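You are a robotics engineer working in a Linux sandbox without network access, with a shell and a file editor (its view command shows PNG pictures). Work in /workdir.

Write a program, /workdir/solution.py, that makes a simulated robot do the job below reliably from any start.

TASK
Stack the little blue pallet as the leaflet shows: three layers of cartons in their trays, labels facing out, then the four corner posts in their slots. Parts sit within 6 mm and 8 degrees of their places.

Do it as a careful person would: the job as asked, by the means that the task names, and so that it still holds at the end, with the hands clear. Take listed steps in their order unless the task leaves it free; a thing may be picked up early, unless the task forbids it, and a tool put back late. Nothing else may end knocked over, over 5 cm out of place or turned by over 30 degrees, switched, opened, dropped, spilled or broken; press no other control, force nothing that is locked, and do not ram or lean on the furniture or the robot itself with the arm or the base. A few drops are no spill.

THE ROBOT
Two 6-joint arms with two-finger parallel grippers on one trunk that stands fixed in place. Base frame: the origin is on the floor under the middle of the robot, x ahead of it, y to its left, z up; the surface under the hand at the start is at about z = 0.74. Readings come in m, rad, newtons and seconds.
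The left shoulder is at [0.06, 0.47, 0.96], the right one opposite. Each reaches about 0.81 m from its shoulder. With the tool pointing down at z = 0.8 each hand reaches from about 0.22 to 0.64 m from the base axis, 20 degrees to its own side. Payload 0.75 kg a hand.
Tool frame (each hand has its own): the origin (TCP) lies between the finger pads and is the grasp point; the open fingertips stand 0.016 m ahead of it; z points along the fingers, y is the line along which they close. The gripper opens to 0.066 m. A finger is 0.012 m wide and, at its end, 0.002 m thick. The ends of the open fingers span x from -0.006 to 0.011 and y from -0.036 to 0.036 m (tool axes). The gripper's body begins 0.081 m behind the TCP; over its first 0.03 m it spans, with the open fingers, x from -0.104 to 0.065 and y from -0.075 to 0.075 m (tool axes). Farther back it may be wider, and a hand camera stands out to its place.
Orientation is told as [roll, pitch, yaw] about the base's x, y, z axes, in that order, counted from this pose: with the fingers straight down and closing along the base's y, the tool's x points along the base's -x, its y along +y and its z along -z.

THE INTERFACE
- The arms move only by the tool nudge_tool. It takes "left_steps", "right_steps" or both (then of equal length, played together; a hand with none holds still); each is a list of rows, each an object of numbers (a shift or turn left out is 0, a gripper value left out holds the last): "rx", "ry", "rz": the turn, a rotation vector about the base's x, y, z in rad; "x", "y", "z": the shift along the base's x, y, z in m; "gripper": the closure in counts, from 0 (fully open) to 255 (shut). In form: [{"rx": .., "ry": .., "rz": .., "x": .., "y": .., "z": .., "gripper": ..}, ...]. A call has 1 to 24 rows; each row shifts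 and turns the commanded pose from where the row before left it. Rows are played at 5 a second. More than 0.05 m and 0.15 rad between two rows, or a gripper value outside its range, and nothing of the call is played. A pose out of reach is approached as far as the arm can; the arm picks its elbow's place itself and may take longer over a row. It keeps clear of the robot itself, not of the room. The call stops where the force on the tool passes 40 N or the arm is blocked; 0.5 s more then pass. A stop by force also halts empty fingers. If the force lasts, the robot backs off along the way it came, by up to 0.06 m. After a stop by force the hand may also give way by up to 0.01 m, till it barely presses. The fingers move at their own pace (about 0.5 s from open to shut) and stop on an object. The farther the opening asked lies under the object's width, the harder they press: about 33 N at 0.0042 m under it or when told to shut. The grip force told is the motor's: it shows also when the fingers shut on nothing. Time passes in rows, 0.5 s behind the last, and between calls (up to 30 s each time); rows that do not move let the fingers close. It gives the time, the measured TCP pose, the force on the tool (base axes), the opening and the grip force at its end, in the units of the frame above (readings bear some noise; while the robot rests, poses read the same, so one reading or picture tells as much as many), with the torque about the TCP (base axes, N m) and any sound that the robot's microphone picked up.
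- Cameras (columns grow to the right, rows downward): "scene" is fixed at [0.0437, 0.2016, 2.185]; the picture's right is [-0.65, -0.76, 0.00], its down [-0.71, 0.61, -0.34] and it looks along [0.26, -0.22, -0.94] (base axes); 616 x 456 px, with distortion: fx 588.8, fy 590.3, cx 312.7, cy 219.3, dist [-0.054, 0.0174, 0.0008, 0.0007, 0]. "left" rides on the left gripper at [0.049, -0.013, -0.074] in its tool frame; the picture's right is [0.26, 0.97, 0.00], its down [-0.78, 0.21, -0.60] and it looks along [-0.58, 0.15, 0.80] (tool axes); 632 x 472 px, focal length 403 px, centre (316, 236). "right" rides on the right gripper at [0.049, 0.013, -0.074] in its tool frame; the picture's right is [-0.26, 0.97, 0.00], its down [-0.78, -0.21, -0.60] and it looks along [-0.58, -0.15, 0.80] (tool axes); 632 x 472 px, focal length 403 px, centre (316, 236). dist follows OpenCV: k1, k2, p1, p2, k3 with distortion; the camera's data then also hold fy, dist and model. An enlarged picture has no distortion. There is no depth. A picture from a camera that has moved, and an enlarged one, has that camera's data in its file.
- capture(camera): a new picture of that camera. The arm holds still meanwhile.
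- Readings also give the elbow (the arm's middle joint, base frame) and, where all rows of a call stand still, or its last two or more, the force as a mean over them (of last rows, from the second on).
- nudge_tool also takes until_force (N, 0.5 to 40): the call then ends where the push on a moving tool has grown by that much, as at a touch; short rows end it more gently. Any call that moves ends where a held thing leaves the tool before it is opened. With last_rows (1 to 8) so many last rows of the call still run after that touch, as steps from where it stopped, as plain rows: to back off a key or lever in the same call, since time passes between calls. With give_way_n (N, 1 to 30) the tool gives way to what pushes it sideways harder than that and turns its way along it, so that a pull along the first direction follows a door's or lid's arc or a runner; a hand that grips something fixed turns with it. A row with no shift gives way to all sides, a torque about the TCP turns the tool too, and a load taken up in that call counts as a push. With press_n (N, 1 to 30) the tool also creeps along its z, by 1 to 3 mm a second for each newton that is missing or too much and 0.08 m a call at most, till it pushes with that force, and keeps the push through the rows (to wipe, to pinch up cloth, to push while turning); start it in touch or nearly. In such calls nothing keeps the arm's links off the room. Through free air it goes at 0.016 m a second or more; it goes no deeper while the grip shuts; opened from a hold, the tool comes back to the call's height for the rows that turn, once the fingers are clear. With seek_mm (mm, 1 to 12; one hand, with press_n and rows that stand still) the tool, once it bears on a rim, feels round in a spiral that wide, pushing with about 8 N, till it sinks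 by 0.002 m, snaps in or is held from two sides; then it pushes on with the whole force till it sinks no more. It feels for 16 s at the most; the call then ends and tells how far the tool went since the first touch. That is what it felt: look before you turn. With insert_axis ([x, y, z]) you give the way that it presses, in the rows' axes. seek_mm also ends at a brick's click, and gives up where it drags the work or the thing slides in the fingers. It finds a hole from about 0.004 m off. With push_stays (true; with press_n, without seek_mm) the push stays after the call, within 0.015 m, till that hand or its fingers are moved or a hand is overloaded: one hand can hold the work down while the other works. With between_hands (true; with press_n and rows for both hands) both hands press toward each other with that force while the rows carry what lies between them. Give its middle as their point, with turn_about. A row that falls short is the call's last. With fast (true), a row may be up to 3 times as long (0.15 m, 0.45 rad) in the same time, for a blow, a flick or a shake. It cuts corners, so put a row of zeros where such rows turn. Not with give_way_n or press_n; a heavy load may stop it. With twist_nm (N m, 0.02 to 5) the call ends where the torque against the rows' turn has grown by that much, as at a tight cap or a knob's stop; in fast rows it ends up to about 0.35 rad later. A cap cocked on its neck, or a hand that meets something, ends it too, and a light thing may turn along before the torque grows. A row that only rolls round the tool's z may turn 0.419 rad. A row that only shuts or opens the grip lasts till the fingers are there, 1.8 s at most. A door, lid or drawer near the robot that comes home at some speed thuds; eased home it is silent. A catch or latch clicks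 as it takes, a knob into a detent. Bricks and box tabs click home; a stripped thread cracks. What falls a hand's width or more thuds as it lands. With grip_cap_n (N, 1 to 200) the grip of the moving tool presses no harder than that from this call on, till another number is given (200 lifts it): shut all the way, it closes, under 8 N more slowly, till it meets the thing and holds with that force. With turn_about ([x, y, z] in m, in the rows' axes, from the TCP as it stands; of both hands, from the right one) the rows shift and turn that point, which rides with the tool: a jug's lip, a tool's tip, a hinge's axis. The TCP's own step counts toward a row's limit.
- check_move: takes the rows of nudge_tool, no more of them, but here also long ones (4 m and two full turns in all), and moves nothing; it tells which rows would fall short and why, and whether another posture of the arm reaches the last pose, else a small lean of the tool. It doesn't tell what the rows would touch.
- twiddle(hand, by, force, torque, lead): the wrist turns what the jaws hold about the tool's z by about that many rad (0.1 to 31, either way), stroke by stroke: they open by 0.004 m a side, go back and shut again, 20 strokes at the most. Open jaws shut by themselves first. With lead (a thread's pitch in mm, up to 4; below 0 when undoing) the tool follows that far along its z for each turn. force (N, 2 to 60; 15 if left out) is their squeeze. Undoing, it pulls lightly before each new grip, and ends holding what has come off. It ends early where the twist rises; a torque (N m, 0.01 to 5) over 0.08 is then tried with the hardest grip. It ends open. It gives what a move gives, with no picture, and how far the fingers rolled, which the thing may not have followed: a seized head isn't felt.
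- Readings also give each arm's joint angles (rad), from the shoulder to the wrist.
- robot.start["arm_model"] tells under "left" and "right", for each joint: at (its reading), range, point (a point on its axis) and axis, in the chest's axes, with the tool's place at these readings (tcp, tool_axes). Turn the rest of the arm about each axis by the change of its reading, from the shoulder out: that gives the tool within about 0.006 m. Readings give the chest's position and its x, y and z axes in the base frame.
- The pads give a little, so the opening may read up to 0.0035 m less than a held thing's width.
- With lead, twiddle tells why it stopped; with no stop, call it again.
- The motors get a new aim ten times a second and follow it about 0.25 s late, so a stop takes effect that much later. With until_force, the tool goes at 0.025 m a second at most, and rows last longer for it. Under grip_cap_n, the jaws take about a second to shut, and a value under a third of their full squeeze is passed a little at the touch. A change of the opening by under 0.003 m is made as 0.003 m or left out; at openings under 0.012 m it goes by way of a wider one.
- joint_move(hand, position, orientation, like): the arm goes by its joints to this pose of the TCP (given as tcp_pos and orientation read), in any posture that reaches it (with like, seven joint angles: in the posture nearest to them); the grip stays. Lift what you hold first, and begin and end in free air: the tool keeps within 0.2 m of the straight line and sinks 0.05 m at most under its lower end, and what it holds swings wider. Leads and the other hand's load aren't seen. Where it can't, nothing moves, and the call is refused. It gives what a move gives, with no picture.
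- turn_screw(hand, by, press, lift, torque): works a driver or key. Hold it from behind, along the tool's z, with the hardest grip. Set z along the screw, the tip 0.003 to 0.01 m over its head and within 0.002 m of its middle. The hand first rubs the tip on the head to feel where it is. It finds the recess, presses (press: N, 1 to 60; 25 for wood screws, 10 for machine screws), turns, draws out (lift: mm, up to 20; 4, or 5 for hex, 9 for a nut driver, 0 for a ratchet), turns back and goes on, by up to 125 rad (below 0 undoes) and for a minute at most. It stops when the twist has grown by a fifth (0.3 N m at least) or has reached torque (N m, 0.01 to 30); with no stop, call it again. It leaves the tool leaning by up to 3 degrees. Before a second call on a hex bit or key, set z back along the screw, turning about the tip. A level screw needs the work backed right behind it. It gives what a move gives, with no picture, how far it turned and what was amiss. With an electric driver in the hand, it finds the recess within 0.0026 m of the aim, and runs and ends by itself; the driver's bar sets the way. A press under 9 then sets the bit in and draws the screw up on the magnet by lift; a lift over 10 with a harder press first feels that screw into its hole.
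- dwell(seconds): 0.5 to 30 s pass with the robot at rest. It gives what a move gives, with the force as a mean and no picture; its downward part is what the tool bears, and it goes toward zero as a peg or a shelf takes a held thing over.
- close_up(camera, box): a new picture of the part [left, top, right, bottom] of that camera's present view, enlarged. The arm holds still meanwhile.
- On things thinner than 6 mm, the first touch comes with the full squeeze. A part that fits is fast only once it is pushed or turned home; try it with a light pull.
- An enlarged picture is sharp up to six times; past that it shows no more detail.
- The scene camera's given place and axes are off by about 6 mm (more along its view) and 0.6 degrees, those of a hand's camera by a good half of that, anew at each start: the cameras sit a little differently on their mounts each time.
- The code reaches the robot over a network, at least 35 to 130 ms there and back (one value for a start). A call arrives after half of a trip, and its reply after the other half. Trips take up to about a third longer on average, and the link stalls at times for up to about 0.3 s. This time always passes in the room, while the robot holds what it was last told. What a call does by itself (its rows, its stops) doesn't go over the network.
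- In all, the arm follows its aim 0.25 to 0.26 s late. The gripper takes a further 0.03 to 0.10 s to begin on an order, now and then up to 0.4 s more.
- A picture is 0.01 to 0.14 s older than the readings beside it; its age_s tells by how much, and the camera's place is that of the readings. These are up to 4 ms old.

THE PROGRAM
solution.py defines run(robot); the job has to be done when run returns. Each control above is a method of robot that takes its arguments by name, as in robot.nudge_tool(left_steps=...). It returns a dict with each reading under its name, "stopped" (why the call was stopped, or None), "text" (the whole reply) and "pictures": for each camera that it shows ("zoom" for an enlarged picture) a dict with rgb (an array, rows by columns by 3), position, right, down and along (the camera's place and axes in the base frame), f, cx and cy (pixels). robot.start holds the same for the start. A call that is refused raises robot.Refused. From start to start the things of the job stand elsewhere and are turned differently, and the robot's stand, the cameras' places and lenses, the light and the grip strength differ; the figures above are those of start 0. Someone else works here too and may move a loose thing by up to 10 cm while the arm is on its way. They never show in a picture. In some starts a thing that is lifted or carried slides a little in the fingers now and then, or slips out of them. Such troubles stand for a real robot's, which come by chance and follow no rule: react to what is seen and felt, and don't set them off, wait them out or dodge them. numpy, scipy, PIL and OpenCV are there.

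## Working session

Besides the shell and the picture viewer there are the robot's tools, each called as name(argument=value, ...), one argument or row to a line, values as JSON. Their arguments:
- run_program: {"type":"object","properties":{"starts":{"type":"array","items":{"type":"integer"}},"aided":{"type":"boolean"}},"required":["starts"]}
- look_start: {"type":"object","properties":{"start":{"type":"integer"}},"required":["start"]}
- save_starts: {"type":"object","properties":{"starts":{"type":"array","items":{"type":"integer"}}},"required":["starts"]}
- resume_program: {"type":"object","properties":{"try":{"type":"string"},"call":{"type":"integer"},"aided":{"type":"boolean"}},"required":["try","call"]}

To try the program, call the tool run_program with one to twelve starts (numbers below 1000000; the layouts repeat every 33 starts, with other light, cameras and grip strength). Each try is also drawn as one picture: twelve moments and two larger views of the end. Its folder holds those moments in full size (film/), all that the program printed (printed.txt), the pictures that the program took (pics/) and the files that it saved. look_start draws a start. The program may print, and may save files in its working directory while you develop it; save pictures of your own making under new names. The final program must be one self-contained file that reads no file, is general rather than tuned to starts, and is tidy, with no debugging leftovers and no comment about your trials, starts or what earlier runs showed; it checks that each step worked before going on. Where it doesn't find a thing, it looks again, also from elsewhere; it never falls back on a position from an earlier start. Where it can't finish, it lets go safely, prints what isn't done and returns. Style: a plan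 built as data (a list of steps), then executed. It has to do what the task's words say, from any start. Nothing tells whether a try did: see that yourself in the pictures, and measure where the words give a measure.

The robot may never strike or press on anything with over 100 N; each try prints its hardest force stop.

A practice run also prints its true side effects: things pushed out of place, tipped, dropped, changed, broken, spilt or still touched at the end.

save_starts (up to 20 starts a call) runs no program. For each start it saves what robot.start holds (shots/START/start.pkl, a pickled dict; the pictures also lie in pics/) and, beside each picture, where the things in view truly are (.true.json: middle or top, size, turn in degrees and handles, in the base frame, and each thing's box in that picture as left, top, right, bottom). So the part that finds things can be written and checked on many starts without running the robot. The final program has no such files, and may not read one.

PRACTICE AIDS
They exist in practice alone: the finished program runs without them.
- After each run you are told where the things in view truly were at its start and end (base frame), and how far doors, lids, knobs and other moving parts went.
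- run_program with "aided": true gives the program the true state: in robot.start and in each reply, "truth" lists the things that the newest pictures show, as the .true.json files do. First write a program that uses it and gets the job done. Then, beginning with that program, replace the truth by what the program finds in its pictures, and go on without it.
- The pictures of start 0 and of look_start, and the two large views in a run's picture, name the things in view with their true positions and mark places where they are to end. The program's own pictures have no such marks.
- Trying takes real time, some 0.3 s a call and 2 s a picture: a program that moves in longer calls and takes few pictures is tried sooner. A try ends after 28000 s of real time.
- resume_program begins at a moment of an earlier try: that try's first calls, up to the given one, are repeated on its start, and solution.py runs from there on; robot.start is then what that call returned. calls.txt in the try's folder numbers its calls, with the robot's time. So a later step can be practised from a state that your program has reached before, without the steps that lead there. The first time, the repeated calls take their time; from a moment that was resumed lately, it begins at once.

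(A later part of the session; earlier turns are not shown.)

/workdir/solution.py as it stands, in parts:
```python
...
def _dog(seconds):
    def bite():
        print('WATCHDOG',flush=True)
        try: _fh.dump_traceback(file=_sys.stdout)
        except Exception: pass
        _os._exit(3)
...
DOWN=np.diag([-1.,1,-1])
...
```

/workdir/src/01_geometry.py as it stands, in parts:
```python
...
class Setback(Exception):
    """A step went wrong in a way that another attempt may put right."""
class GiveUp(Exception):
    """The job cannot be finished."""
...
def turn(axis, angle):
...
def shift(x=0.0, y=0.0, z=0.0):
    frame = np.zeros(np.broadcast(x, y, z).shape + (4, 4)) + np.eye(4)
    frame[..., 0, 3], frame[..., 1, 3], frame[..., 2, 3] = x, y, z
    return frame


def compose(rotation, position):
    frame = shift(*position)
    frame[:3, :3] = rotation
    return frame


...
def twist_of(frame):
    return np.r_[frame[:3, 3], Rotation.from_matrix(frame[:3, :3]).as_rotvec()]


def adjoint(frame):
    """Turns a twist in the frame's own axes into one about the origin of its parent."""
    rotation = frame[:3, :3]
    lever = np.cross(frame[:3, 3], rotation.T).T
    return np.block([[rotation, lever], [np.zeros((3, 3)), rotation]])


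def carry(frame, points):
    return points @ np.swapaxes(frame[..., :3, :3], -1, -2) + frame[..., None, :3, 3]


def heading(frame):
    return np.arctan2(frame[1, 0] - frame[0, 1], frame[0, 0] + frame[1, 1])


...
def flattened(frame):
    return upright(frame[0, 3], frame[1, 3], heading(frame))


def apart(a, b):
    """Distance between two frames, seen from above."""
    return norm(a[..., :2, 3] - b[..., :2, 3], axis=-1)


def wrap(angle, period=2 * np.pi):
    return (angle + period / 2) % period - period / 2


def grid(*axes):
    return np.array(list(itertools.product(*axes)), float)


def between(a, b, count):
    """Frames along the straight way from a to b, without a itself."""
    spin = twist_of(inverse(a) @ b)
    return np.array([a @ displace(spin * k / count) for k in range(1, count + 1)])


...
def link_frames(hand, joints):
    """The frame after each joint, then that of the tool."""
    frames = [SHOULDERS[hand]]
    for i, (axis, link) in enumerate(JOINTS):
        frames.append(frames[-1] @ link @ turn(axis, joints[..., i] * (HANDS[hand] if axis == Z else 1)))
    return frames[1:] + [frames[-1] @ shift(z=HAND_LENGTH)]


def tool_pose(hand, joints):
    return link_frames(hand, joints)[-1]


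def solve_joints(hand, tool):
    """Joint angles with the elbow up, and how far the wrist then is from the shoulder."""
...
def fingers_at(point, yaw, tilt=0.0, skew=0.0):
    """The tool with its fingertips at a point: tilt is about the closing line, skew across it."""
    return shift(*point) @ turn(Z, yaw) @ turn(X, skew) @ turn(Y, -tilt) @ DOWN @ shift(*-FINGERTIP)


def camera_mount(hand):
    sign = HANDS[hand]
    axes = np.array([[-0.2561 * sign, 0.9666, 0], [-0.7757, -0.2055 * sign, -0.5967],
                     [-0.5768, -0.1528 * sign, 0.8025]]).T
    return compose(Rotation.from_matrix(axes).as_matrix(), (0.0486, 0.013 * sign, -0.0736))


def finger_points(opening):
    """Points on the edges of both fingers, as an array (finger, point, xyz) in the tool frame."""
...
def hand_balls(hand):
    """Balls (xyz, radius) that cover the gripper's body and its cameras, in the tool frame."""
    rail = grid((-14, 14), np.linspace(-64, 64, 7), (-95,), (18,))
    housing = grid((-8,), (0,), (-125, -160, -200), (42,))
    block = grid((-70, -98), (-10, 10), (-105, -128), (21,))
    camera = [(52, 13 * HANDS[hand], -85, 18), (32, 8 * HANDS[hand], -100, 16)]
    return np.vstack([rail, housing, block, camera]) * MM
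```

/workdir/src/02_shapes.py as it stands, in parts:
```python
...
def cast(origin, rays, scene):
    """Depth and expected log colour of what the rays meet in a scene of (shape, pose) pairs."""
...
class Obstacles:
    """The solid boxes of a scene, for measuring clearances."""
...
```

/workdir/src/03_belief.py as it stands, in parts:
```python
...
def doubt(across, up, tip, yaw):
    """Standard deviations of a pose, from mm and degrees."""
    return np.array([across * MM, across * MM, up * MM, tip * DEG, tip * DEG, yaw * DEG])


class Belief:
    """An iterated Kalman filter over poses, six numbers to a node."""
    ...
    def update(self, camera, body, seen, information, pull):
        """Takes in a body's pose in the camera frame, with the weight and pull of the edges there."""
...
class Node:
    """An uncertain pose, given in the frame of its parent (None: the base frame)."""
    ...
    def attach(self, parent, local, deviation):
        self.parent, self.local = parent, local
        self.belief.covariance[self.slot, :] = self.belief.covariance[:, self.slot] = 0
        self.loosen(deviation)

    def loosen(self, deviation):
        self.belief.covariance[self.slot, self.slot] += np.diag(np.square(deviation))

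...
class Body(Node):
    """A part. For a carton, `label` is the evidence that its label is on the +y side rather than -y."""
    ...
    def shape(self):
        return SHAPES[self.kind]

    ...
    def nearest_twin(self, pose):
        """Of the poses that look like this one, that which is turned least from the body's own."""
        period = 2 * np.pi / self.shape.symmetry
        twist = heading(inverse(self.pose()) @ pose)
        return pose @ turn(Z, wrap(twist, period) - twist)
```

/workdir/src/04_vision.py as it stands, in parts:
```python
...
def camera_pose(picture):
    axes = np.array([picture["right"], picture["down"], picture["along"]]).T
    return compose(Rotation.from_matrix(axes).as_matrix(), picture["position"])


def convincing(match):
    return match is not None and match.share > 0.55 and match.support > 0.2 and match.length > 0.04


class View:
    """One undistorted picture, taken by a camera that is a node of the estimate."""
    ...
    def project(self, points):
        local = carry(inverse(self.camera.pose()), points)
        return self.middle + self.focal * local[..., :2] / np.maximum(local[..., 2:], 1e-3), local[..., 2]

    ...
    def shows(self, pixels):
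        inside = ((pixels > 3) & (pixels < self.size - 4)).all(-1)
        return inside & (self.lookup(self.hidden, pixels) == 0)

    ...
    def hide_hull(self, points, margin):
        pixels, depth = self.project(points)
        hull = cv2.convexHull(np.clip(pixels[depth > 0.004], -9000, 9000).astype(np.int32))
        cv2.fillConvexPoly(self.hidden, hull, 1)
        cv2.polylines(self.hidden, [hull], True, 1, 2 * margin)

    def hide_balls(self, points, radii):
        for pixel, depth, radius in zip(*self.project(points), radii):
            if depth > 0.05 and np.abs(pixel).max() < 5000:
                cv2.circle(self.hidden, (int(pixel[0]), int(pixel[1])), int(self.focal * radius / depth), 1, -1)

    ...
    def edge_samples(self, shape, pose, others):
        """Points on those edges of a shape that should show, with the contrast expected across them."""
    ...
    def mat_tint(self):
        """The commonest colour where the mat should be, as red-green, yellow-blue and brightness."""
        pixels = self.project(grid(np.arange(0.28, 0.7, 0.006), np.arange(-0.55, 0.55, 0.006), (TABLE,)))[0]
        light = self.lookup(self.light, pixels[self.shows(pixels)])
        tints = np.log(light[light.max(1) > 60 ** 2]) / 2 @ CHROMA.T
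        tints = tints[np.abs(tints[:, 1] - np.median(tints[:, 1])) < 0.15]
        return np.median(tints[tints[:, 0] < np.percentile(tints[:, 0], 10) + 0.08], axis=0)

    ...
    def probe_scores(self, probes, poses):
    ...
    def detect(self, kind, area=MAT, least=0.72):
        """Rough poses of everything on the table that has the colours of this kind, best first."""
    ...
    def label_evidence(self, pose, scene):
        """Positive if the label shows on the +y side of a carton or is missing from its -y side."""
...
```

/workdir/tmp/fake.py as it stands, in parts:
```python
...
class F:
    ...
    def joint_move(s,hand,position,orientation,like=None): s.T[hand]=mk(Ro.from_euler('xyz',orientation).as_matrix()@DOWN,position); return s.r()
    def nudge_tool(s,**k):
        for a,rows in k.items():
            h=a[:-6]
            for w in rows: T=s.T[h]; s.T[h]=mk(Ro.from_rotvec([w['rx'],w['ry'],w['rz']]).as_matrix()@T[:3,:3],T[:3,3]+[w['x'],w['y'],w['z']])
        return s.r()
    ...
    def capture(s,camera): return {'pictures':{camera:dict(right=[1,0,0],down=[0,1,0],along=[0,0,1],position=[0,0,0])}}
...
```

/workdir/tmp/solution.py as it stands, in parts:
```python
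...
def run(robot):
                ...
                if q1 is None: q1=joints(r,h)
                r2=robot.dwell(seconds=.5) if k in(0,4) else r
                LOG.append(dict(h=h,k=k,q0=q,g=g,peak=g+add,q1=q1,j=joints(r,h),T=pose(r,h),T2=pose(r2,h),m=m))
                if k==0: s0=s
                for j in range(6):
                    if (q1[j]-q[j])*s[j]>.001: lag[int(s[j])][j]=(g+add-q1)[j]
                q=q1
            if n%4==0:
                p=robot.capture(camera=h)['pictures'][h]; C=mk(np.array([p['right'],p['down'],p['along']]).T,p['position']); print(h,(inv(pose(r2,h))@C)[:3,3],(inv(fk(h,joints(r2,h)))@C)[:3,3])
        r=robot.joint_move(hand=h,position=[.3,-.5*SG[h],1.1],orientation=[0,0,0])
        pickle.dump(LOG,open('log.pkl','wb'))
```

```bash
cd /workdir; cat > src/05_arm.py <<'E'


# ---------------------------------------------------------------- moving a soft arm

SAG = np.array([[0, -0.2, -0.5, 0, -0.1, 0], [0, -0.11, 0, 0, 0, 0]]) * DEG
FRICTION = np.array([[0.13, 0.35, 0.42, 0.13, 0.12, 0.14], [0, 0.06, 0, 0, 0, 0]]) * DEG
ROW_SHIFT, ROW_TURN, CALL_ROWS = 0.049, 0.148, 24
BRISK, CAREFUL, GENTLE = 0.044, 0.018, 0.007


class Arm(Node):
    """An arm: its node holds the offsets between the joints' readings and their true angles."""

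    def __init__(self, belief, robot, hand):
        self.robot, self.hand, self.offsets = robot, hand, np.zeros(6)
        super().__init__(belief, None, None, np.full(6, 2.2 * DEG))
        self.mount = Node(belief, self, camera_mount(hand), doubt(4, 4, 0.4, 0.4))
        self.camera = Node(belief, self.mount, shift(), doubt(0.15, 0.15, 0.03, 0.03))
        self.read(robot.start)
        self.aim, self.adrift = tool_pose(hand, self.reading), True
        self.extra_lag = np.zeros((2, 6))
        self.held, self.mat_tint = None, None
        self.parking = solve_joints(hand, fingers_at((0.27, -0.64 * HANDS[hand], 1.06), -0.6 * HANDS[hand]))[0]

    def joints(self):
        return self.reading + self.offsets

    def pose(self):
        return tool_pose(self.hand, self.joints())

    def own_twists(self):
        frames = link_frames(self.hand, self.joints())
        return np.array([adjoint(frame)[:, 3 + axis] * (HANDS[self.hand] if axis == Z else 1)
                         for frame, (axis, _) in zip(frames, JOINTS)]).T

    def correct(self, step):
        self.offsets = self.offsets + step

    def solve(self, tools, reach=REACH):
        """True joint angles for tool poses, and which of the poses can be reached."""
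        joints, span = solve_joints(self.hand, tools)
        return joints, (span < reach) & ((joints > JOINT_LOW) & (joints < JOINT_HIGH)).all(-1)

    def balls(self, joints, opening, load=None):
        """Centres and radii of balls that cover the arm and a load, given as points in the tool frame."""
        frames = link_frames(self.hand, joints)
        points = np.vstack([*finger_points(opening)] + ([] if load is None else [load]))
        hand = np.vstack([np.c_[points, np.zeros(len(points))], hand_balls(self.hand)])
        link = grid((0,), (0,), np.linspace(0, 0.3, 7))
        centres = [carry(frames[-1], hand[:, :3]), carry(frames[1], link), carry(frames[2], link)]
        return np.concatenate(centres, -2), np.r_[hand[:, 3], np.full(2 * len(link), 0.042)]

    def load(self):
        return None if self.held is None else carry(self.held.local, OUTLINES[self.held.kind])

    def read(self, reply):
        rotation = Rotation.from_euler("xyz", reply[self.hand + "_orientation"]).as_matrix()
        self.reading = solve_joints(self.hand, compose(rotation, reply[self.hand + "_tcp_pos"]) @ DOWN)[0]
        self.opening = reply[self.hand + "_finger_gap"]

    def lag(self, reading, direction):
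        """How far the motors' aim must lead the joints, for directions of travel from -1 to 1."""
        frames, shoulder = link_frames(self.hand, reading), SHOULDERS[self.hand]
        torque = 8 * apart(frames[2], shoulder) + 12 * apart(frames[3], shoulder)
        terms = np.stack([np.ones_like(torque), torque], -1)
        learned = (self.extra_lag[0] * (1 - direction) + self.extra_lag[1] * (1 + direction)) / 2
        return terms @ SAG + terms @ FRICTION * direction + learned

    def play(self, aims, opening=None):
        rows = []
        for aim in aims:
            move = aim[:3, 3] - self.aim[:3, 3]
            spin = Rotation.from_matrix(aim[:3, :3] @ self.aim[:3, :3].T).as_rotvec()
            parts = int(max(norm(move) / ROW_SHIFT, norm(spin) / ROW_TURN)) + 1
            values = np.round(np.r_[move, spin] / parts, 9).tolist()
            rows += [dict(zip(("x", "y", "z", "rx", "ry", "rz"), values)) for _ in range(parts)]
            self.aim = aim
        if opening is not None:
            rows = rows or [{}]
            rows[0]["gripper"] = 255 if opening == 0 else float(np.clip((66.2 - opening / MM) / 0.26, 0, 255))
        calls = -(-len(rows) // CALL_ROWS)
        for part in np.array_split(np.array(rows), calls):
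            reply = self.robot.nudge_tool(**{self.hand + "_steps": list(part)})
            self.read(reply)
            if reply["stopped"]:
                self.aim, self.adrift = tool_pose(self.hand, self.reading), True
                raise Setback(f"the {self.hand} arm was stopped: {reply['stopped']}")

    def grip(self, opening):
        self.play([], opening)

    def follow(self, waypoints, pace=BRISK, opening=None, free=True):
        """Goes through true joint angles, leading each joint by its lag, and relaxes at the end."""
        corners = np.vstack([self.reading, np.reshape(waypoints, (-1, 6)) - self.offsets])
        fine = np.vstack([np.linspace(a, b, 8, endpoint=False) for a, b in zip(corners, corners[1:])] + [corners[-1]])
        tools = tool_pose(self.hand, fine)
        turns = Rotation.from_matrix(tools[1:, :3, :3] @ tools[:-1, :3, :3].transpose(0, 2, 1)).magnitude()
        effort = np.maximum(norm(np.diff(tools[:, :3, 3], axis=0), axis=1), turns * ROW_SHIFT / ROW_TURN) / pace
        progress = np.r_[0, np.cumsum(effort + 1e-9)]
        speeds = [0.6] + [1] * int(np.ceil(progress[-1] - 1.3)) + [0.5, 0.2] if progress[-1] > 0.5 else [1]
        marks = np.cumsum(speeds) / np.sum(speeds) * progress[-1]
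        path = np.array([np.interp(marks, progress, joint) for joint in fine.T]).T
        directions = [np.zeros(6)]
        for move in np.diff(np.vstack([self.reading, path]), axis=0):
            directions.append(np.clip(directions[-1] + move / (0.08 * DEG), -1, 1))
        last = directions[-1]
        path, directions = np.vstack([path, path[-1], path[-1]]), np.array(directions[1:] + [last, 0 * last])
        self.play(tool_pose(self.hand, path + self.lag(path, directions)), opening)
        if free and not self.adrift:
            short = np.clip(path[-1] - self.reading, -0.7 * DEG, 0.7 * DEG)
            self.extra_lag = np.clip(self.extra_lag + 0.3 * short * [last < -0.99, last > 0.99], -2 * DEG, 2 * DEG)

    def anchor(self):
        """In free air, makes the commanded pose known again."""
        reading = self.reading + self.lag(self.reading, 0)
        self.aim = tool_pose(self.hand, reading)
        angles = Rotation.from_matrix((self.aim @ DOWN)[:3, :3]).as_euler("xyz")
        try:
            self.read(self.robot.joint_move(hand=self.hand, position=self.aim[:3, 3].tolist(),
                                            orientation=angles.tolist(), like=np.insert(reading, 2, 0).tolist()))
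            self.adrift = False
        except self.robot.Refused:
            self.aim = tool_pose(self.hand, self.reading)

    def glide(self, tools, pace=CAREFUL, opening=None, free=True):
        """Goes in straight lines through tool poses."""
        corners = [self.pose(), *np.reshape(tools, (-1, 4, 4))]
        joints, reached = self.solve(np.concatenate([between(a, b, 3) for a, b in zip(corners, corners[1:])]), 0.603)
        if not reached[2::3].all():
            raise Setback(f"a pose is out of the {self.hand} arm's reach")
        self.follow(joints, pace, opening, free)

    def miss(self, tool, points):
        return norm(carry(self.pose(), points) - carry(tool, points), axis=1).max()

    def settle(self, tool, tolerance, points=FINGERTIP[None], tries=4):
        """Corrects the pose until points of the tool frame are within a tolerance of their places."""
        for _ in range(tries):
            if self.miss(tool, points) < tolerance:
                break
            self.glide(tool)
        return self.miss(tool, points)

    def photograph(self, box=None):
        if box is None:
            picture = self.robot.capture(camera=self.hand)["pictures"][self.hand]
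        else:
            picture = self.robot.close_up(camera=self.hand, box=box)["pictures"]["zoom"]
        rotation = (camera_pose(picture) @ inverse(camera_mount(self.hand)))[:3, :3]
        self.reading = solve_joints(self.hand, compose(rotation, tool_pose(self.hand, self.reading)[:3, 3]))[0]
        self.loosen(np.full(6, 0.03 * DEG))
        self.camera.attach(self.mount, shift(), doubt(0.15, 0.15, 0.03, 0.03))
        view = View(picture, self.camera)
        for finger in finger_points(self.opening):
            view.hide_hull(carry(self.pose(), finger), 10)
        self.mat_tint = view.mat_tint() if self.mat_tint is None else self.mat_tint
        view.classify(self.mat_tint)
        return view
E
cat > src/06_cell.py <<'E'


# ---------------------------------------------------------------- the cell: what is where, and how to get there

ON_TABLE = doubt(2, 0.3, 0.15, 2)
ANYWHERE = doubt(60, 0.3, 0.15, 20)
DISTURBED = doubt(4, 0, 0, 4)
LABEL_SURE = 1.0


def post_seat(corner, inset):
    return turn(Z, corner * QUARTER) @ shift(inset * MM, inset * MM, POST_FOOT * MM)


class Cell:
    """The arms, the cameras and the parts, with the means to look at them and travel among them."""

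    def __init__(self, robot):
        self.robot, self.belief = robot, Belief()
        self.arms = {hand: Arm(self.belief, robot, hand) for hand in HANDS}
        self.scene_picture, self.mat_tint = robot.start["pictures"]["scene"], None
        self.overhead = Node(self.belief, None, camera_pose(self.scene_picture), doubt(7, 14, 0.7, 0.7))
        self.bodies = [Body(self.belief, kind, None, shift(), ANYWHERE)
                       for kind, count in INVENTORY.items() for _ in range(count)]
        for body in self.bodies:
            body.lost = True
        self.pallet, self.leaflet, self.rack = self.bodies[:3]
        self.bodies += [Body(self.belief, "post", self.rack, post_seat(k, 41), doubt(1.2, 0.7, 1, 4)) for k in range(4)]

    def present(self, without=()):
        return [body for body in self.bodies
                if not body.lost and not getattr(body.parent, "lost", False) and body not in without]

    def scene(self, without=()):
        return [(body.shape, body.pose()) for body in self.present(without)]

    def obstacles(self, without=()):
        return Obstacles(self.scene([*without, *(arm.held for arm in self.arms.values())]))

    # Seeing

    def match(self, view, body, guess=None, max_reach=60):
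        spread = self.belief.spread(view.camera, body) + np.diag(doubt(0.2, 0.2, 0.15, 0.15) ** 2)
        return view.match(body.shape, body.pose(), spread, self.scene([body]), guess, max_reach)

    def accept(self, view, body, match):
        seen = inverse(view.camera.pose()) @ match.pose
        if match.surprise > 30:
            body.loosen(np.abs(twist_of(inverse(body.pose()) @ match.pose)) * [1, 1, 0.3, 0.3, 0.3, 1])
        temper = inverse(np.eye(6) + match.information @ np.diag(doubt(0.12, 0.15, 0.12, 0.08) ** 2))
        self.belief.update(view.camera, body, seen, temper @ match.information, temper @ match.pull)
        body.misses = 0

    def measure(self, view, body, guess=None, max_reach=60):
        """Corrects the estimate by one body; False if it is plainly not there, None if that can't be told."""
        match = self.match(view, body, guess, max_reach)
        if convincing(match):
            self.accept(view, body, match)
            return True
        return False if match is not None and match.length > 0.15 and match.share < 0.4 else None

    def confirm(self, view, body):
        """Measures a body that matters now, allowing for a small push if need be."""
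        if self.measure(view, body):
            return True
        body.loosen(DISTURBED)
        return bool(self.measure(view, body))

    def study(self, view, done=()):
        """Measures everything else that the picture shows, and reads the labels in it."""
        eye, measured = view.camera.pose()[:3, 3], list(done)
        for body in sorted(self.present(done), key=lambda b: (b is not self.pallet, norm(b.centre() - eye))):
            pixels, depth = view.project(carry(body.pose(), OUTLINES[body.kind]))
            if np.mean(view.shows(pixels) & (depth > 0)) > 0.3:
                outcome = self.measure(view, body, max_reach=16)
                measured += [body] * bool(outcome)
                body.misses += outcome is False
        for body in measured:
            if body.kind in CARTONS:
                body.label += view.label_evidence(body.pose(), self.scene())
        return measured

    def discover(self, view, area=MAT):
        """Looks for whatever is lost."""
        for kind in INVENTORY:
            lost = [body for body in self.bodies if body.kind == kind and body.lost]
            for guess in view.detect(kind, area) if lost else []:
                taken = [apart(guess, other.pose()) < 0.042 + 0.03 * (other.kind not in CARTONS)
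                         for other in self.present() if other.parent is None]
                if lost and not any(taken):
                    body = min(lost, key=lambda b: apart(b.pose(), guess))
                    if self.adopt(view, body, guess):
                        lost.remove(body)

    def adopt(self, view, body, guess):
        """Tries a rough pose for a lost body and keeps it if the edges agree."""
        last, best = body.pose(), None
        quarters = (0, 1) if body is self.pallet and not self.load() else (0,)
        guesses = [body.nearest_twin(guess) @ turn(Z, k * QUARTER) for k in quarters]
        body.lost = False
        for guess in guesses:
            body.attach(None, guess, ANYWHERE)
            match = self.match(view, body, guess)
            if convincing(match) and match.share > 0.62 and (best is None or match.share > best.share):
                best = match
        body.attach(None, last if best is None else flattened(best.pose), ANYWHERE)
        if best is None:
            body.lost = True
        else:
            self.accept(view, body, best)
            body.label = 0.0
        return not body.lost

    def load(self):
        return [body for body in self.bodies if body.parent is self.pallet]

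    def overhead_view(self, area):
        whole = View(self.scene_picture, self.overhead)
        pixels = whole.project(grid(*area, (TABLE, TABLE + 0.1)))[0]
        box = np.r_[np.clip(pixels.min(0), 0, whole.size - 40), np.clip(pixels.max(0), 40, whole.size)]
        view = View(self.robot.close_up(camera="scene", box=box.astype(int).tolist())["pictures"]["zoom"], self.overhead)
        for arm in self.arms.values():
            centres, radii = arm.balls(arm.joints(), arm.opening)
            view.hide_balls(centres, radii + 0.018)
        self.mat_tint = view.mat_tint() if self.mat_tint is None else self.mat_tint
        view.classify(self.mat_tint)
        return view

    def look(self, arm, body):
        """Takes a picture with a hand's camera; tells whether the body is where it was thought to be."""
        view = arm.photograph()
        found = self.confirm(view, body)
        self.study(view, [body] * found)
        return found

    # Travelling

    def clearance(self, arm, joints, obstacles, opening=None):
        return obstacles.clearance(*arm.balls(joints, arm.opening if opening is None else opening, arm.load()))

    def route(self, arm, goal):
        """The lowest way, straight in the joints but for a rise at either end, that keeps clear of everything."""
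        obstacles, start, best = self.obstacles(), arm.joints(), None
        rise = np.array([0, -1, 0, 0, 0.8, 0])
        wanted = min(0.025, 0.85 * self.clearance(arm, np.array([start, goal]), obstacles).min())
        for lifts in sorted(itertools.product((0, 0.1, 0.2, 0.35, 0.5), repeat=2), key=lambda pair: sum(pair) + max(pair)):
            corners = np.clip([start + lifts[0] * rise, goal + lifts[1] * rise], JOINT_LOW, JOINT_HIGH)
            legs = zip([start, *corners], [*corners, goal], (6, 30, 6))
            room = [self.clearance(arm, np.linspace(*leg), obstacles) for leg in legs]
            margin = min(room[0].min() - wanted, room[2].min() - wanted, room[1].min() - wanted, room[1][3:-3].min() - 0.025)
            if best is None or margin > best[0]:
                best = margin, [*corners, goal]
            if margin >= 0:
                break
        return best[1]

    def travel(self, arm, goal, opening=None):
        for other in self.arms.values():
            if other is not arm:
                self.park(other)
        self.drive(arm, goal, opening)

    def drive(self, arm, goal, opening=None):
        arm.follow(self.route(arm, goal), BRISK, opening)
        if arm.adrift and arm.held is None and arm.pose()[Z, 3] > 1.0:
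            arm.anchor()

    def park(self, arm):
        if np.abs(arm.joints() - arm.parking).max() > 0.15:
            self.drive(arm, arm.parking)

    def viewpoint(self, arm, point, distance, sides=None):
        """Joint angles from which a point shows between the fingers, if possible from one of some directions."""
        sight = np.array([-0.4, -0.11 * HANDS[arm.hand], 0.91])
        tools = np.array([fingers_at((0, 0, 0), *angles) for angles in
                          grid(np.arange(0, 360, 20), (-40, -20, 0, 20, 40), (-25, 0, 25)) * DEG])
        lines = tools[:, :3, :3] @ sight
        tools[:, :3, 3] = point - distance * lines - tools[:, :3, :3] @ arm.mount.local[:3, 3]
        joints, reached = arm.solve(tools)
        astray = np.arccos(np.clip((-lines @ np.transpose([(0, 0, 1)] if sides is None else sides)).max(1), -1, 1))
        cost = astray + 0.2 * np.abs(joints - arm.joints()).max(1) + 0.3 * np.arccos(np.clip(-tools[:, 2, 2], -1, 1))
        obstacles, scene = self.obstacles(), self.scene([arm.held])
        for k in [k for k in np.argsort(cost) if reached[k]]:
            free = cast(point - distance * lines[k], lines[k][None], scene)[0][0] > distance - 0.045
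            if free and self.clearance(arm, joints[k], obstacles) > 0.035:
                return joints[k]
        return None

    def inspect(self, arm, body, distance=0.24, sides=None):
        """Goes and looks at a body."""
        top = body.centre() + [0, 0, 0.0]
        for stretch in (1, 1.4, 1.9):
            joints = self.viewpoint(arm, top, distance * stretch, sides)
            if joints is not None:
                self.travel(arm, joints, None if arm.held else WIDE_OPEN)
                return self.look(arm, body)
        return False

    def nearer_arm(self, body):
        return self.arms["left" if body.centre()[Y] > 0 else "right"]

    # Taking stock

    def survey_from_above(self):
        for arm in self.arms.values():
            self.park(arm)
        for area in (((0.22, 1.0), (-0.66, 0.66)), ((0.24, 0.84), (-0.3, 0.3)),
                     ((0.24, 0.84), (-0.68, -0.08)), ((0.24, 0.84), (0.08, 0.68))):
            view = self.overhead_view(area)
            self.discover(view)
            self.study(view)

    def calibrate(self, arm):
        """Learns an arm's offsets from views of the pallet and of the larger things on its side."""
        centre = self.pallet.centre()
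        for stretch in (0.36, 0.44, 0.52):
            joints = self.viewpoint(arm, centre, stretch)
            if joints is not None:
                self.travel(arm, joints, WIDE_OPEN)
                view = arm.photograph()
                guesses = view.detect("pallet", [(c - 0.12, c + 0.12) for c in centre[:2]], 0.5)
                if guesses and self.measure(view, self.pallet, self.pallet.nearest_twin(guesses[0])):
                    self.study(view, [self.pallet])
                    break
        else:
            raise GiveUp(f"the {arm.hand} camera does not find the pallet")
        marks = [body for body in self.present() if body.kind in ("tray", "rack") and self.nearer_arm(body) is arm]
        for k, body in enumerate([self.pallet, *marks, self.pallet]):
            bearing = (2.2 * k + 1.6) * HANDS[arm.hand]
            self.inspect(arm, body, 0.28, [(0.5 * np.cos(bearing), 0.5 * np.sin(bearing), 0.87)])

    def read_label(self, carton):
        for distance, up in ((0.22, 0.7), (0.3, 0.8), (0.2, 0.55)):
            if abs(carton.label) >= LABEL_SURE:
                break
            across = np.sqrt(1 - up ** 2) * carton.pose()[:3, Y]
            self.inspect(self.nearer_arm(carton), carton, distance, [across + [0, 0, up], -across + [0, 0, up]])
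        return abs(carton.label) >= LABEL_SURE
E
cat > dev/hook.py <<'E'

# ======== development hook (never in the final program)
import threading as _th, os as _os, sys as _sys, faulthandler as _fh, pickle as _pk, time as _time, types as _types, zlib as _zl, traceback as _tb
np.set_printoptions(precision=2,suppress=True,linewidth=220)
def _dog(seconds):
    def bite():
        log('WATCHDOG'); 
        try: _fh.dump_traceback(file=_LOG)
        except Exception: pass
        print('WATCHDOG',flush=True); _os._exit(3)
    t=_th.Timer(seconds,bite); t.daemon=True; t.start()
_LOG=None; _STATE=dict(clock=0,calls=0,pics=0,truth=None,cell=None,view=None,draw=None)
def log(*a):
    if _LOG: print('%6.1f c%d'%(_STATE['clock'],_STATE['calls']),*a,file=_LOG,flush=True)
    else: print(*a)
def name(b): return f"{b.kind}{_STATE['cell'].bodies.index(b)}"
def mmdeg(T): return twist_of(T)/doubt(1,1,1,1)
class _Robot:
    def __init__(s,r): s._r=r; s.start=r.start; s.Refused=r.Refused
    def __getattr__(s,k):
        f=getattr(s._r,k)
        def call(**kw):
            r=f(**kw); _STATE['calls']+=1; _STATE['clock']=r.get('clock',_STATE['clock'])
            if r.get('truth'): _STATE['truth']=r['truth']
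            if r.get('stopped'): log('STOPPED',r['stopped'],r['text'][:500])
            elif 'sound' in r.get('text','') or 'thud' in r.get('text',''): log('SOUND',r['text'][-300:])
            for p in r.get('pictures',{}).values(): _STATE['pic']=p
            _STATE['reply']=r
            return r
        return call
def snapshot(cell):
    idx={id(n):i for i,n in enumerate(cell.belief.nodes)}; out=[]
    for n in cell.belief.nodes:
        d={k:v for k,v in n.__dict__.items() if k not in('belief','robot','mount','camera','parent','held')}
        d['parent']=idx.get(id(n.parent)); 
        if isinstance(n,Arm): d['held']=idx.get(id(n.held))
        out.append(d)
    return dict(nodes=out,P=cell.belief.covariance.astype(np.float64),mat=cell.mat_tint,clock=_STATE['clock'],calls=_STATE['calls'])
def restore(cell,s):
    N=cell.belief.nodes
    for n,d in zip(N,s['nodes']):
        n.__dict__.update(d); n.parent=None if d['parent'] is None else N[d['parent']]
        if 'held' in d: n.held=None if d['held'] is None else N[d['held']]
    cell.belief.covariance=s['P'].copy(); cell.mat_tint=s['mat']
def _flush():
    v=_STATE['view']
    if v is not None and v._n:
        cv2.imwrite('v%03d.jpg'%v._n,v._im,[1,80]); _STATE['view']=None
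def _install(files=True):
    ci=Cell.__init__
    def init(s,robot): ci(s,robot); _STATE['cell']=s
    Cell.__init__=init
    vc=View.classify
    def classify(v,mat):
        vc(v,mat)
        if files: _flush()
        _STATE['pics']+=1; v._n=_STATE['pics']; _STATE['view']=v
        im=v.rgb[:,:,::-1].copy(); im[v.hidden>0]=(im[v.hidden>0]*.7+[60,0,0]).astype(np.uint8); v._im=cv2.resize(im,None,fx=1.5,fy=1.5,interpolation=cv2.INTER_CUBIC)
        c=_STATE['cell']; cam=c.belief.nodes.index(v.camera)
        log('VIEW',v._n,'cam',{2:'left',5:'right'}.get(cam,'scene'))
        if files:
            p={k:x for k,x in _STATE['pic'].items() if k!='rgb'}; p['png']=cv2.imencode('.png',v.rgb)[1]
            with open('snaps.pkl','ab') as f: _pk.dump((v._n,_zl.compress(_pk.dumps(dict(s=snapshot(c),cam=cam,pic=p,hidden=v.hidden,mat=mat,truth=_STATE['truth'])),1)),f)
    View.classify=classify
    cm=Cell.match
    def match(s,view,body,guess=None,max_reach=60):
        m=cm(s,view,body,guess,max_reach)
        if m is not None and hasattr(view,'_im'):
            ok=convincing(m); S=view.edge_samples(body.shape,m.pose,s.scene([body]))
            if S is not None:
                for p in view.project(carry(m.pose,S.points))[0]: cv2.circle(view._im,tuple(np.round((p*1.5+.25)*8).astype(int).tolist()),9,(0,255,0) if ok else (0,0,255),-1,shift=3)
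            log('   ',name(body).ljust(9),'ok' if ok else 'NO','sh %.2f su %.2f L %3d chi %4.1f'%(m.share,m.support,m.length/MM,m.surprise),mmdeg(inverse(body.pose())@m.pose))
        elif max_reach==60: log('   ',name(body),'no match')
        return m
    Cell.match=match
    si=Setback.__init__
    def sinit(s,*a): si(s,*a); log('SETBACK',*a)
    Setback.__init__=sinit
def report(cell):
    tr=_STATE['truth'] or []
    for b in cell.bodies:
        s=''
        if tr and not b.lost and b.kind not in('post','rack','leaflet'):
            t=min(tr,key=lambda t:norm(b.centre()-t['centre'])); s=f"err {(b.centre()-t['centre'])/MM} yaw {wrap(heading(b.pose())/DEG-t['yaw'],360/b.shape.symmetry):.1f}"
            if b.kind in CARTONS: s+=' label %.1f %s'%(b.label,'ok' if b.label*np.cos(heading(b.pose())-t['yaw']*DEG)<0 else 'WRONG' if b.label else '?')
        log(name(b).ljust(9),'LOST' if b.lost else '',b.centre()*1000,'%.1f'%(heading(b.pose())/DEG),s)
    for a in cell.arms.values():
        P=cell.belief.covariance
        log(a.hand,'off',a.offsets/DEG,'+-',np.sqrt(np.diag(P)[a.slot])/DEG,'mount',mmdeg(inverse(camera_mount(a.hand))@a.mount.local),'+-',np.sqrt(np.diag(P)[a.mount.slot])/doubt(1,1,1,1),'lag',a.extra_lag.ravel()/DEG)
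def devrun(robot,body,seconds):
    global _LOG
    _LOG=open('log.txt','w'); _dog(seconds); _install(); _STATE['truth']=robot.start.get('truth'); t=_time.time()
    try: body(_Robot(robot))
    except Exception: log(_tb.format_exc()); print(_tb.format_exc()[-600:])
    _flush()
    if _STATE['cell']: report(_STATE['cell'])
    print('real %.0f s, cpu %.0f s, %d pictures'%(_time.time()-t,_time.process_time(),_STATE['pics']))
E
cat > dev/build.py <<'E'
import sys,glob
src=''.join(open(f).read() for f in sorted(glob.glob('/workdir/src/*.py')))
if sys.argv[1]!='final':
    src+=open('/workdir/dev/hook.py').read()+open('/workdir/dev/'+sys.argv[1]+'.py').read()
compile(src,'solution.py','exec'); open('/workdir/solution.py','w').write(src); print(len(src.splitlines()),'lines')
E
cat > dev/x1.py <<'E'
def body(robot):
    cell=Cell(robot); cell.survey_from_above(); report(cell)
    for arm in cell.arms.values():
        cell.calibrate(arm)
        for b in cell.present():
            if b.kind in CARTONS and cell.nearer_arm(b) is arm: cell.read_label(b)
    _STATE['truth']=robot.start['truth']
def run(robot): devrun(robot,body,500)
E
cat > dev/lib.py <<'E'
import glob,pickle,json,os,zlib,sys,time
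os.environ['OMP_NUM_THREADS']='1'
for _f in sorted(glob.glob('/workdir/src/*.py')): exec(compile(open(_f).read(),_f,'exec'))
exec(open('/workdir/dev/hook.py').read())
class Stub:
    class Refused(Exception): pass
    def __init__(s,start): s.start=pickle.load(open(f'/workdir/shots/{start%33}/start.pkl','rb'))
def layout(s):
    th={}
    for c in ['scene','left','right']:
        for t in json.load(open(f'/workdir/shots/{s}/pics/000_{c}.true.json'))['things']: th[(t['name'],tuple(t['centre']))]=t
    return list(th.values())
def snaps(run):
    out={}
    with open(glob.glob(f'/workdir/runs/{run}/snaps.pkl')[0],'rb') as f:
        for _ in range(5000):
            try: n,z=pickle.load(f); out[n]=z
            except Exception: break
    return out
def load_view(cell,z,state=True):
    d=pickle.loads(zlib.decompress(z))
    if state: restore(cell,d['s'])
    p=d['pic']; p['rgb']=cv2.imdecode(p['png'],1); v=View(p,cell.belief.nodes[d['cam']]); v.hidden=d['hidden']; _STATE['truth']=d['truth']; v.classify(d['mat']); return v,d
def undistorted(p):
    K=np.array([[p['f'],0,p['cx']-.5],[0,p['fy'],p['cy']-.5],[0,0,1]]); K2=K.copy(); K2[1,1]=p['f']
    return dict(p,rgb=cv2.undistort(p['rgb'],K,np.array(p['dist'],float),None,K2))
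E
cat > tmp/a.py <<'E'
exec(open('dev/lib.py').read())
_install(False)
import io
for s in map(int,sys.argv[1:]):
    r=Stub(s); cell=Cell(r); _STATE['truth']=layout(s); t=time.time()
    r.close_up=lambda **k:{'pictures':{'zoom':undistorted(r.start['pictures']['scene'])}}
    v=cell.overhead_view(MAT); print(cell.mat_tint); cell.discover(v); print(time.time()-t); cell.study(v); print(time.time()-t); report(cell); cv2.imwrite('tmp/t1.png',v._im)
E
OMP_NUM_THREADS=1 timeout 200 python tmp/a.py 5
```

```text
VIEW 1 cam scene
[-0.22 -0.03  4.91]
    pallet0   NO sh 0.52 su 0.39 L 1779 chi  0.6 [  7.01  -1.99 -10.48   0.22  -0.01   1.73]
    pallet0   ok sh 0.72 su 0.52 L 1803 chi  0.4 [-0.95 -6.78 -8.28  0.15 -0.02  1.51]
    leaflet1  ok sh 1.00 su 1.00 L 1608 chi  1.6 [-0.41  3.88  6.49  0.11 -0.32  1.02]
    tray3     ok sh 0.74 su 0.70 L 987 chi  0.0 [ 5.13  1.04 -0.24 -0.01  0.02 -0.64]
    tray4     ok sh 0.74 su 0.75 L 987 chi  0.1 [ 1.09 -1.34  0.64  0.06 -0.06  5.01]
    tray5     ok sh 0.73 su 0.66 L 1087 chi  0.1 [-4.06 -2.41  0.26 -0.04 -0.    3.83]
    yellow6   ok sh 1.00 su 1.00 L 587 chi  0.1 [ 3.28 -0.3  -0.17  0.03  0.01  4.87]
    yellow7   ok sh 0.95 su 0.81 L 507 chi  0.1 [ 2.09  0.25 -0.9   0.02 -0.06  0.98]
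    yellow8   ok sh 1.00 su 1.00 L 467 chi  0.1 [ 2.66  0.44 -1.37  0.11 -0.08  0.9 ]
    brown10   ok sh 1.00 su 1.00 L 467 chi  0.1 [ 3.39 -0.85 -0.9  -0.07  0.04  3.9 ]
    brown11   ok sh 1.00 su 1.00 L 423 chi  0.0 [ 0.32  2.09 -0.52 -0.01 -0.04  0.78]
    brown12   ok sh 1.00 su 1.00 L 467 chi  0.1 [-5.7  -1.72 -1.33  0.09 -0.03 -1.22]
    brown13   ok sh 1.00 su 1.00 L 507 chi  0.1 [-6.61 -1.78 -0.28  0.01 -0.02  5.31]
    brown14   ok sh 1.00 su 1.00 L 275 chi  0.0 [-7.89 -4.75 -0.28  0.02 -0.   -0.52]
5.734200477600098
    pallet0   ok sh 0.71 su 0.42 L 1803 chi  0.1 [-0.05 -0.12 -0.5   0.01 -0.01  0.01]
    brown11   ok sh 1.00 su 1.00 L 423 chi  0.0 [ 0.04  0.02 -0.33 -0.01 -0.02  0.01]
    brown14   ok sh 1.00 su 1.00 L 275 chi  0.0 [-0.03  0.06 -0.27  0.02 -0.01 -0.  ]
    leaflet1  ok sh 1.00 su 1.00 L 1608 chi  0.3 [-0.21  0.    0.81 -0.01 -0.02 -0.01]
    yellow8   ok sh 1.00 su 1.00 L 467 chi  0.2 [ 0.11  0.17 -0.57  0.04 -0.03 -0.1 ]
    brown13   ok sh 1.00 su 1.00 L 507 chi  0.0 [-0.1  -0.01 -0.04 -0.02 -0.01 -0.04]
    brown12   ok sh 1.00 su 1.00 L 467 chi  0.1 [-0.16  0.08 -0.81  0.06 -0.02 -0.01]
    brown10   ok sh 1.00 su 1.00 L 467 chi  0.0 [ 0.08 -0.01 -0.47 -0.04  0.03  0.01]
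    tray3     ok sh 0.83 su 0.70 L 846 chi  0.0 [-0.01 -0.03  0.06  0.01  0.03 -0.03]
    tray5     ok sh 0.73 su 0.66 L 1087 chi  0.0 [-0.08  0.04  0.25 -0.04  0.01  0.01]
    tray4     ok sh 0.74 su 0.74 L 987 chi  0.1 [-0.16  0.04  0.42  0.04 -0.03  0.02]
    yellow7   ok sh 1.00 su 1.00 L 507 chi  0.0 [-0.02 -0.17 -0.41  0.03 -0.02  0.04]
    yellow6   ok sh 1.00 su 1.00 L 587 chi  0.0 [-0.05  0.   -0.02  0.03  0.01 -0.02]
5.838058710098267
pallet0    [546.65  -7.63 754.99] 91.6 err [-14.35   1.37  -0.01] yaw 0.6
leaflet1   [806.47  92.4  869.68] -5.0 
rack2     LOST [-0.    0.   13.75] 0.0 
tray3      [608.91 207.71 747.  ] 14.3 err [-15.09   2.71  -0.  ] yaw 0.3
tray4      [659.96 457.46 747.01] 42.5 err [-17.04   3.46   0.01] yaw 0.5
tray5      [ 563.35 -221.43  747.01] -18.6 err [-14.65   0.57   0.01] yaw 0.4
yellow6    [ 413.09 -548.51  760.  ] 20.2 err [-12.91  -0.51   0.  ] yaw 1.2 label 0.0 ?
yellow7    [ 475.27 -386.45  759.99] 23.7 err [-14.73  -0.45  -0.01] yaw 0.7 label 0.0 ?
yellow8    [ 380.14 -107.59  759.99] -51.7 err [-14.86   1.41  -0.01] yaw 0.3 label 0.0 ?
yellow9   LOST [ 0.  0. 20.] 0.0 
brown10    [427.27 454.28 759.99] 63.9 err [-16.73   3.28  -0.01] yaw -0.1 label 0.0 ?
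brown11    [394.   224.11 759.99] 0.8 err [-16.     2.11  -0.01] yaw -0.2 label 0.0 ?
brown12    [324.57 427.77 759.99] -91.2 err [-16.43   2.77  -0.01] yaw -0.2 label 0.0 ?
brown13    [473.68 335.35 760.  ] -77.2 err [-15.32   2.35  -0.  ] yaw -0.2 label 0.0 ?
brown14    [470.87 139.62 759.99] -83.0 err [-15.13   1.62  -0.01] yaw -0.0 label 0.0 ?
brown15   LOST [ 0.  0. 20.] 0.0 
brown16   LOST [ 0.  0. 20.] 0.0 
brown17   LOST [ 0.  0. 20.] 0.0 
post18     [30. 30. 90.] 0.0 
post19     [-30.  30.  90.] 90.0 
post20     [-30. -30.  90.] 180.0 
post21     [ 30. -30.  90.] -90.0 
left off [0. 0. 0. 0. 0. 0.] +- [2.2 2.2 2.2 2.2 2.2 2.2] mount [ 0. -0.  0.  0.  0. -0.] +- [4.  4.  4.  0.4 0.4 0.4] lag [0. 0. 0. 0. 0. 0. 0. 0. 0. 0. 0. 0.]
right off [0. 0. 0. 0. 0. 0.] +- [2.2 2.2 2.2 2.2 2.2 2.2] mount [-0. -0.  0.  0. -0.  0.] +- [4.  4.  4.  0.4 0.4 0.4] lag [0. 0. 0. 0. 0. 0. 0. 0. 0. 0. 0. 0.]
```

```bash
cd /workdir; cat > tmp/a.py <<'E'
exec(open('dev/lib.py').read())
ims=[]
for s in (5,9,12,15,19,27):
    r=Stub(s); cell=Cell(r)
    r.close_up=lambda **k:{'pictures':{'zoom':undistorted(r.start['pictures']['scene'])}}
    v=cell.overhead_view(MAT); o=np.zeros_like(v.rgb)
    for k,c in dict(white=(255,255,255),brown=(0,80,160),yellow=(0,255,255),blue=(255,0,0),mat=(0,120,0)).items(): o[v.colours[k]]=c
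    t=time.time(); g=v.detect('rack',least=.3); print(s,time.time()-t,[(x[:2,3],v.probe_scores(SHAPES['rack'].probes,x[None])) for x in g[:2]])
    c=v.project(np.array([[.55,-.42,.78]]))[0][0].astype(int); im=v.rgb[:,:,::-1].copy()
    for _,_,P in SHAPES['rack'].probes:
        for p in v.project(carry(g[0],P))[0]: im[int(p[1]+.5),int(p[0]+.5)]=(0,0,255)
    ims.append(np.vstack([cv2.resize(cv2.getRectSubPix(x,(120,120),(float(c[0]),float(c[1]))),None,fx=2.2,fy=2.2,interpolation=cv2.INTER_NEAREST) for x in(im,o)]))
cv2.imwrite('tmp/t1.png',np.hstack(ims))
E
OMP_NUM_THREADS=1 timeout 200 python tmp/a.py 5
```

```text
5 0.2276930809020996 [(array([ 0.62, -0.4 ]), array([0.7])), (array([ 0.6 , -0.36]), array([0.56]))]
9 0.1477653980255127 [(array([ 0.53, -0.47]), array([0.82])), (array([ 0.5 , -0.44]), array([0.45]))]
12 0.19418787956237793 [(array([ 0.61, -0.42]), array([0.85])), (array([ 0.58, -0.39]), array([0.55]))]
15 0.22032570838928223 [(array([ 0.71, -0.33]), array([0.76])), (array([ 0.67, -0.31]), array([0.63]))]
19 0.1860346794128418 [(array([ 0.6 , -0.45]), array([0.78])), (array([ 0.64, -0.46]), array([0.51]))]
27 0.22976064682006836 [(array([ 0.66, -0.38]), array([0.76])), (array([ 0.61, -0.38]), array([0.67]))]
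```

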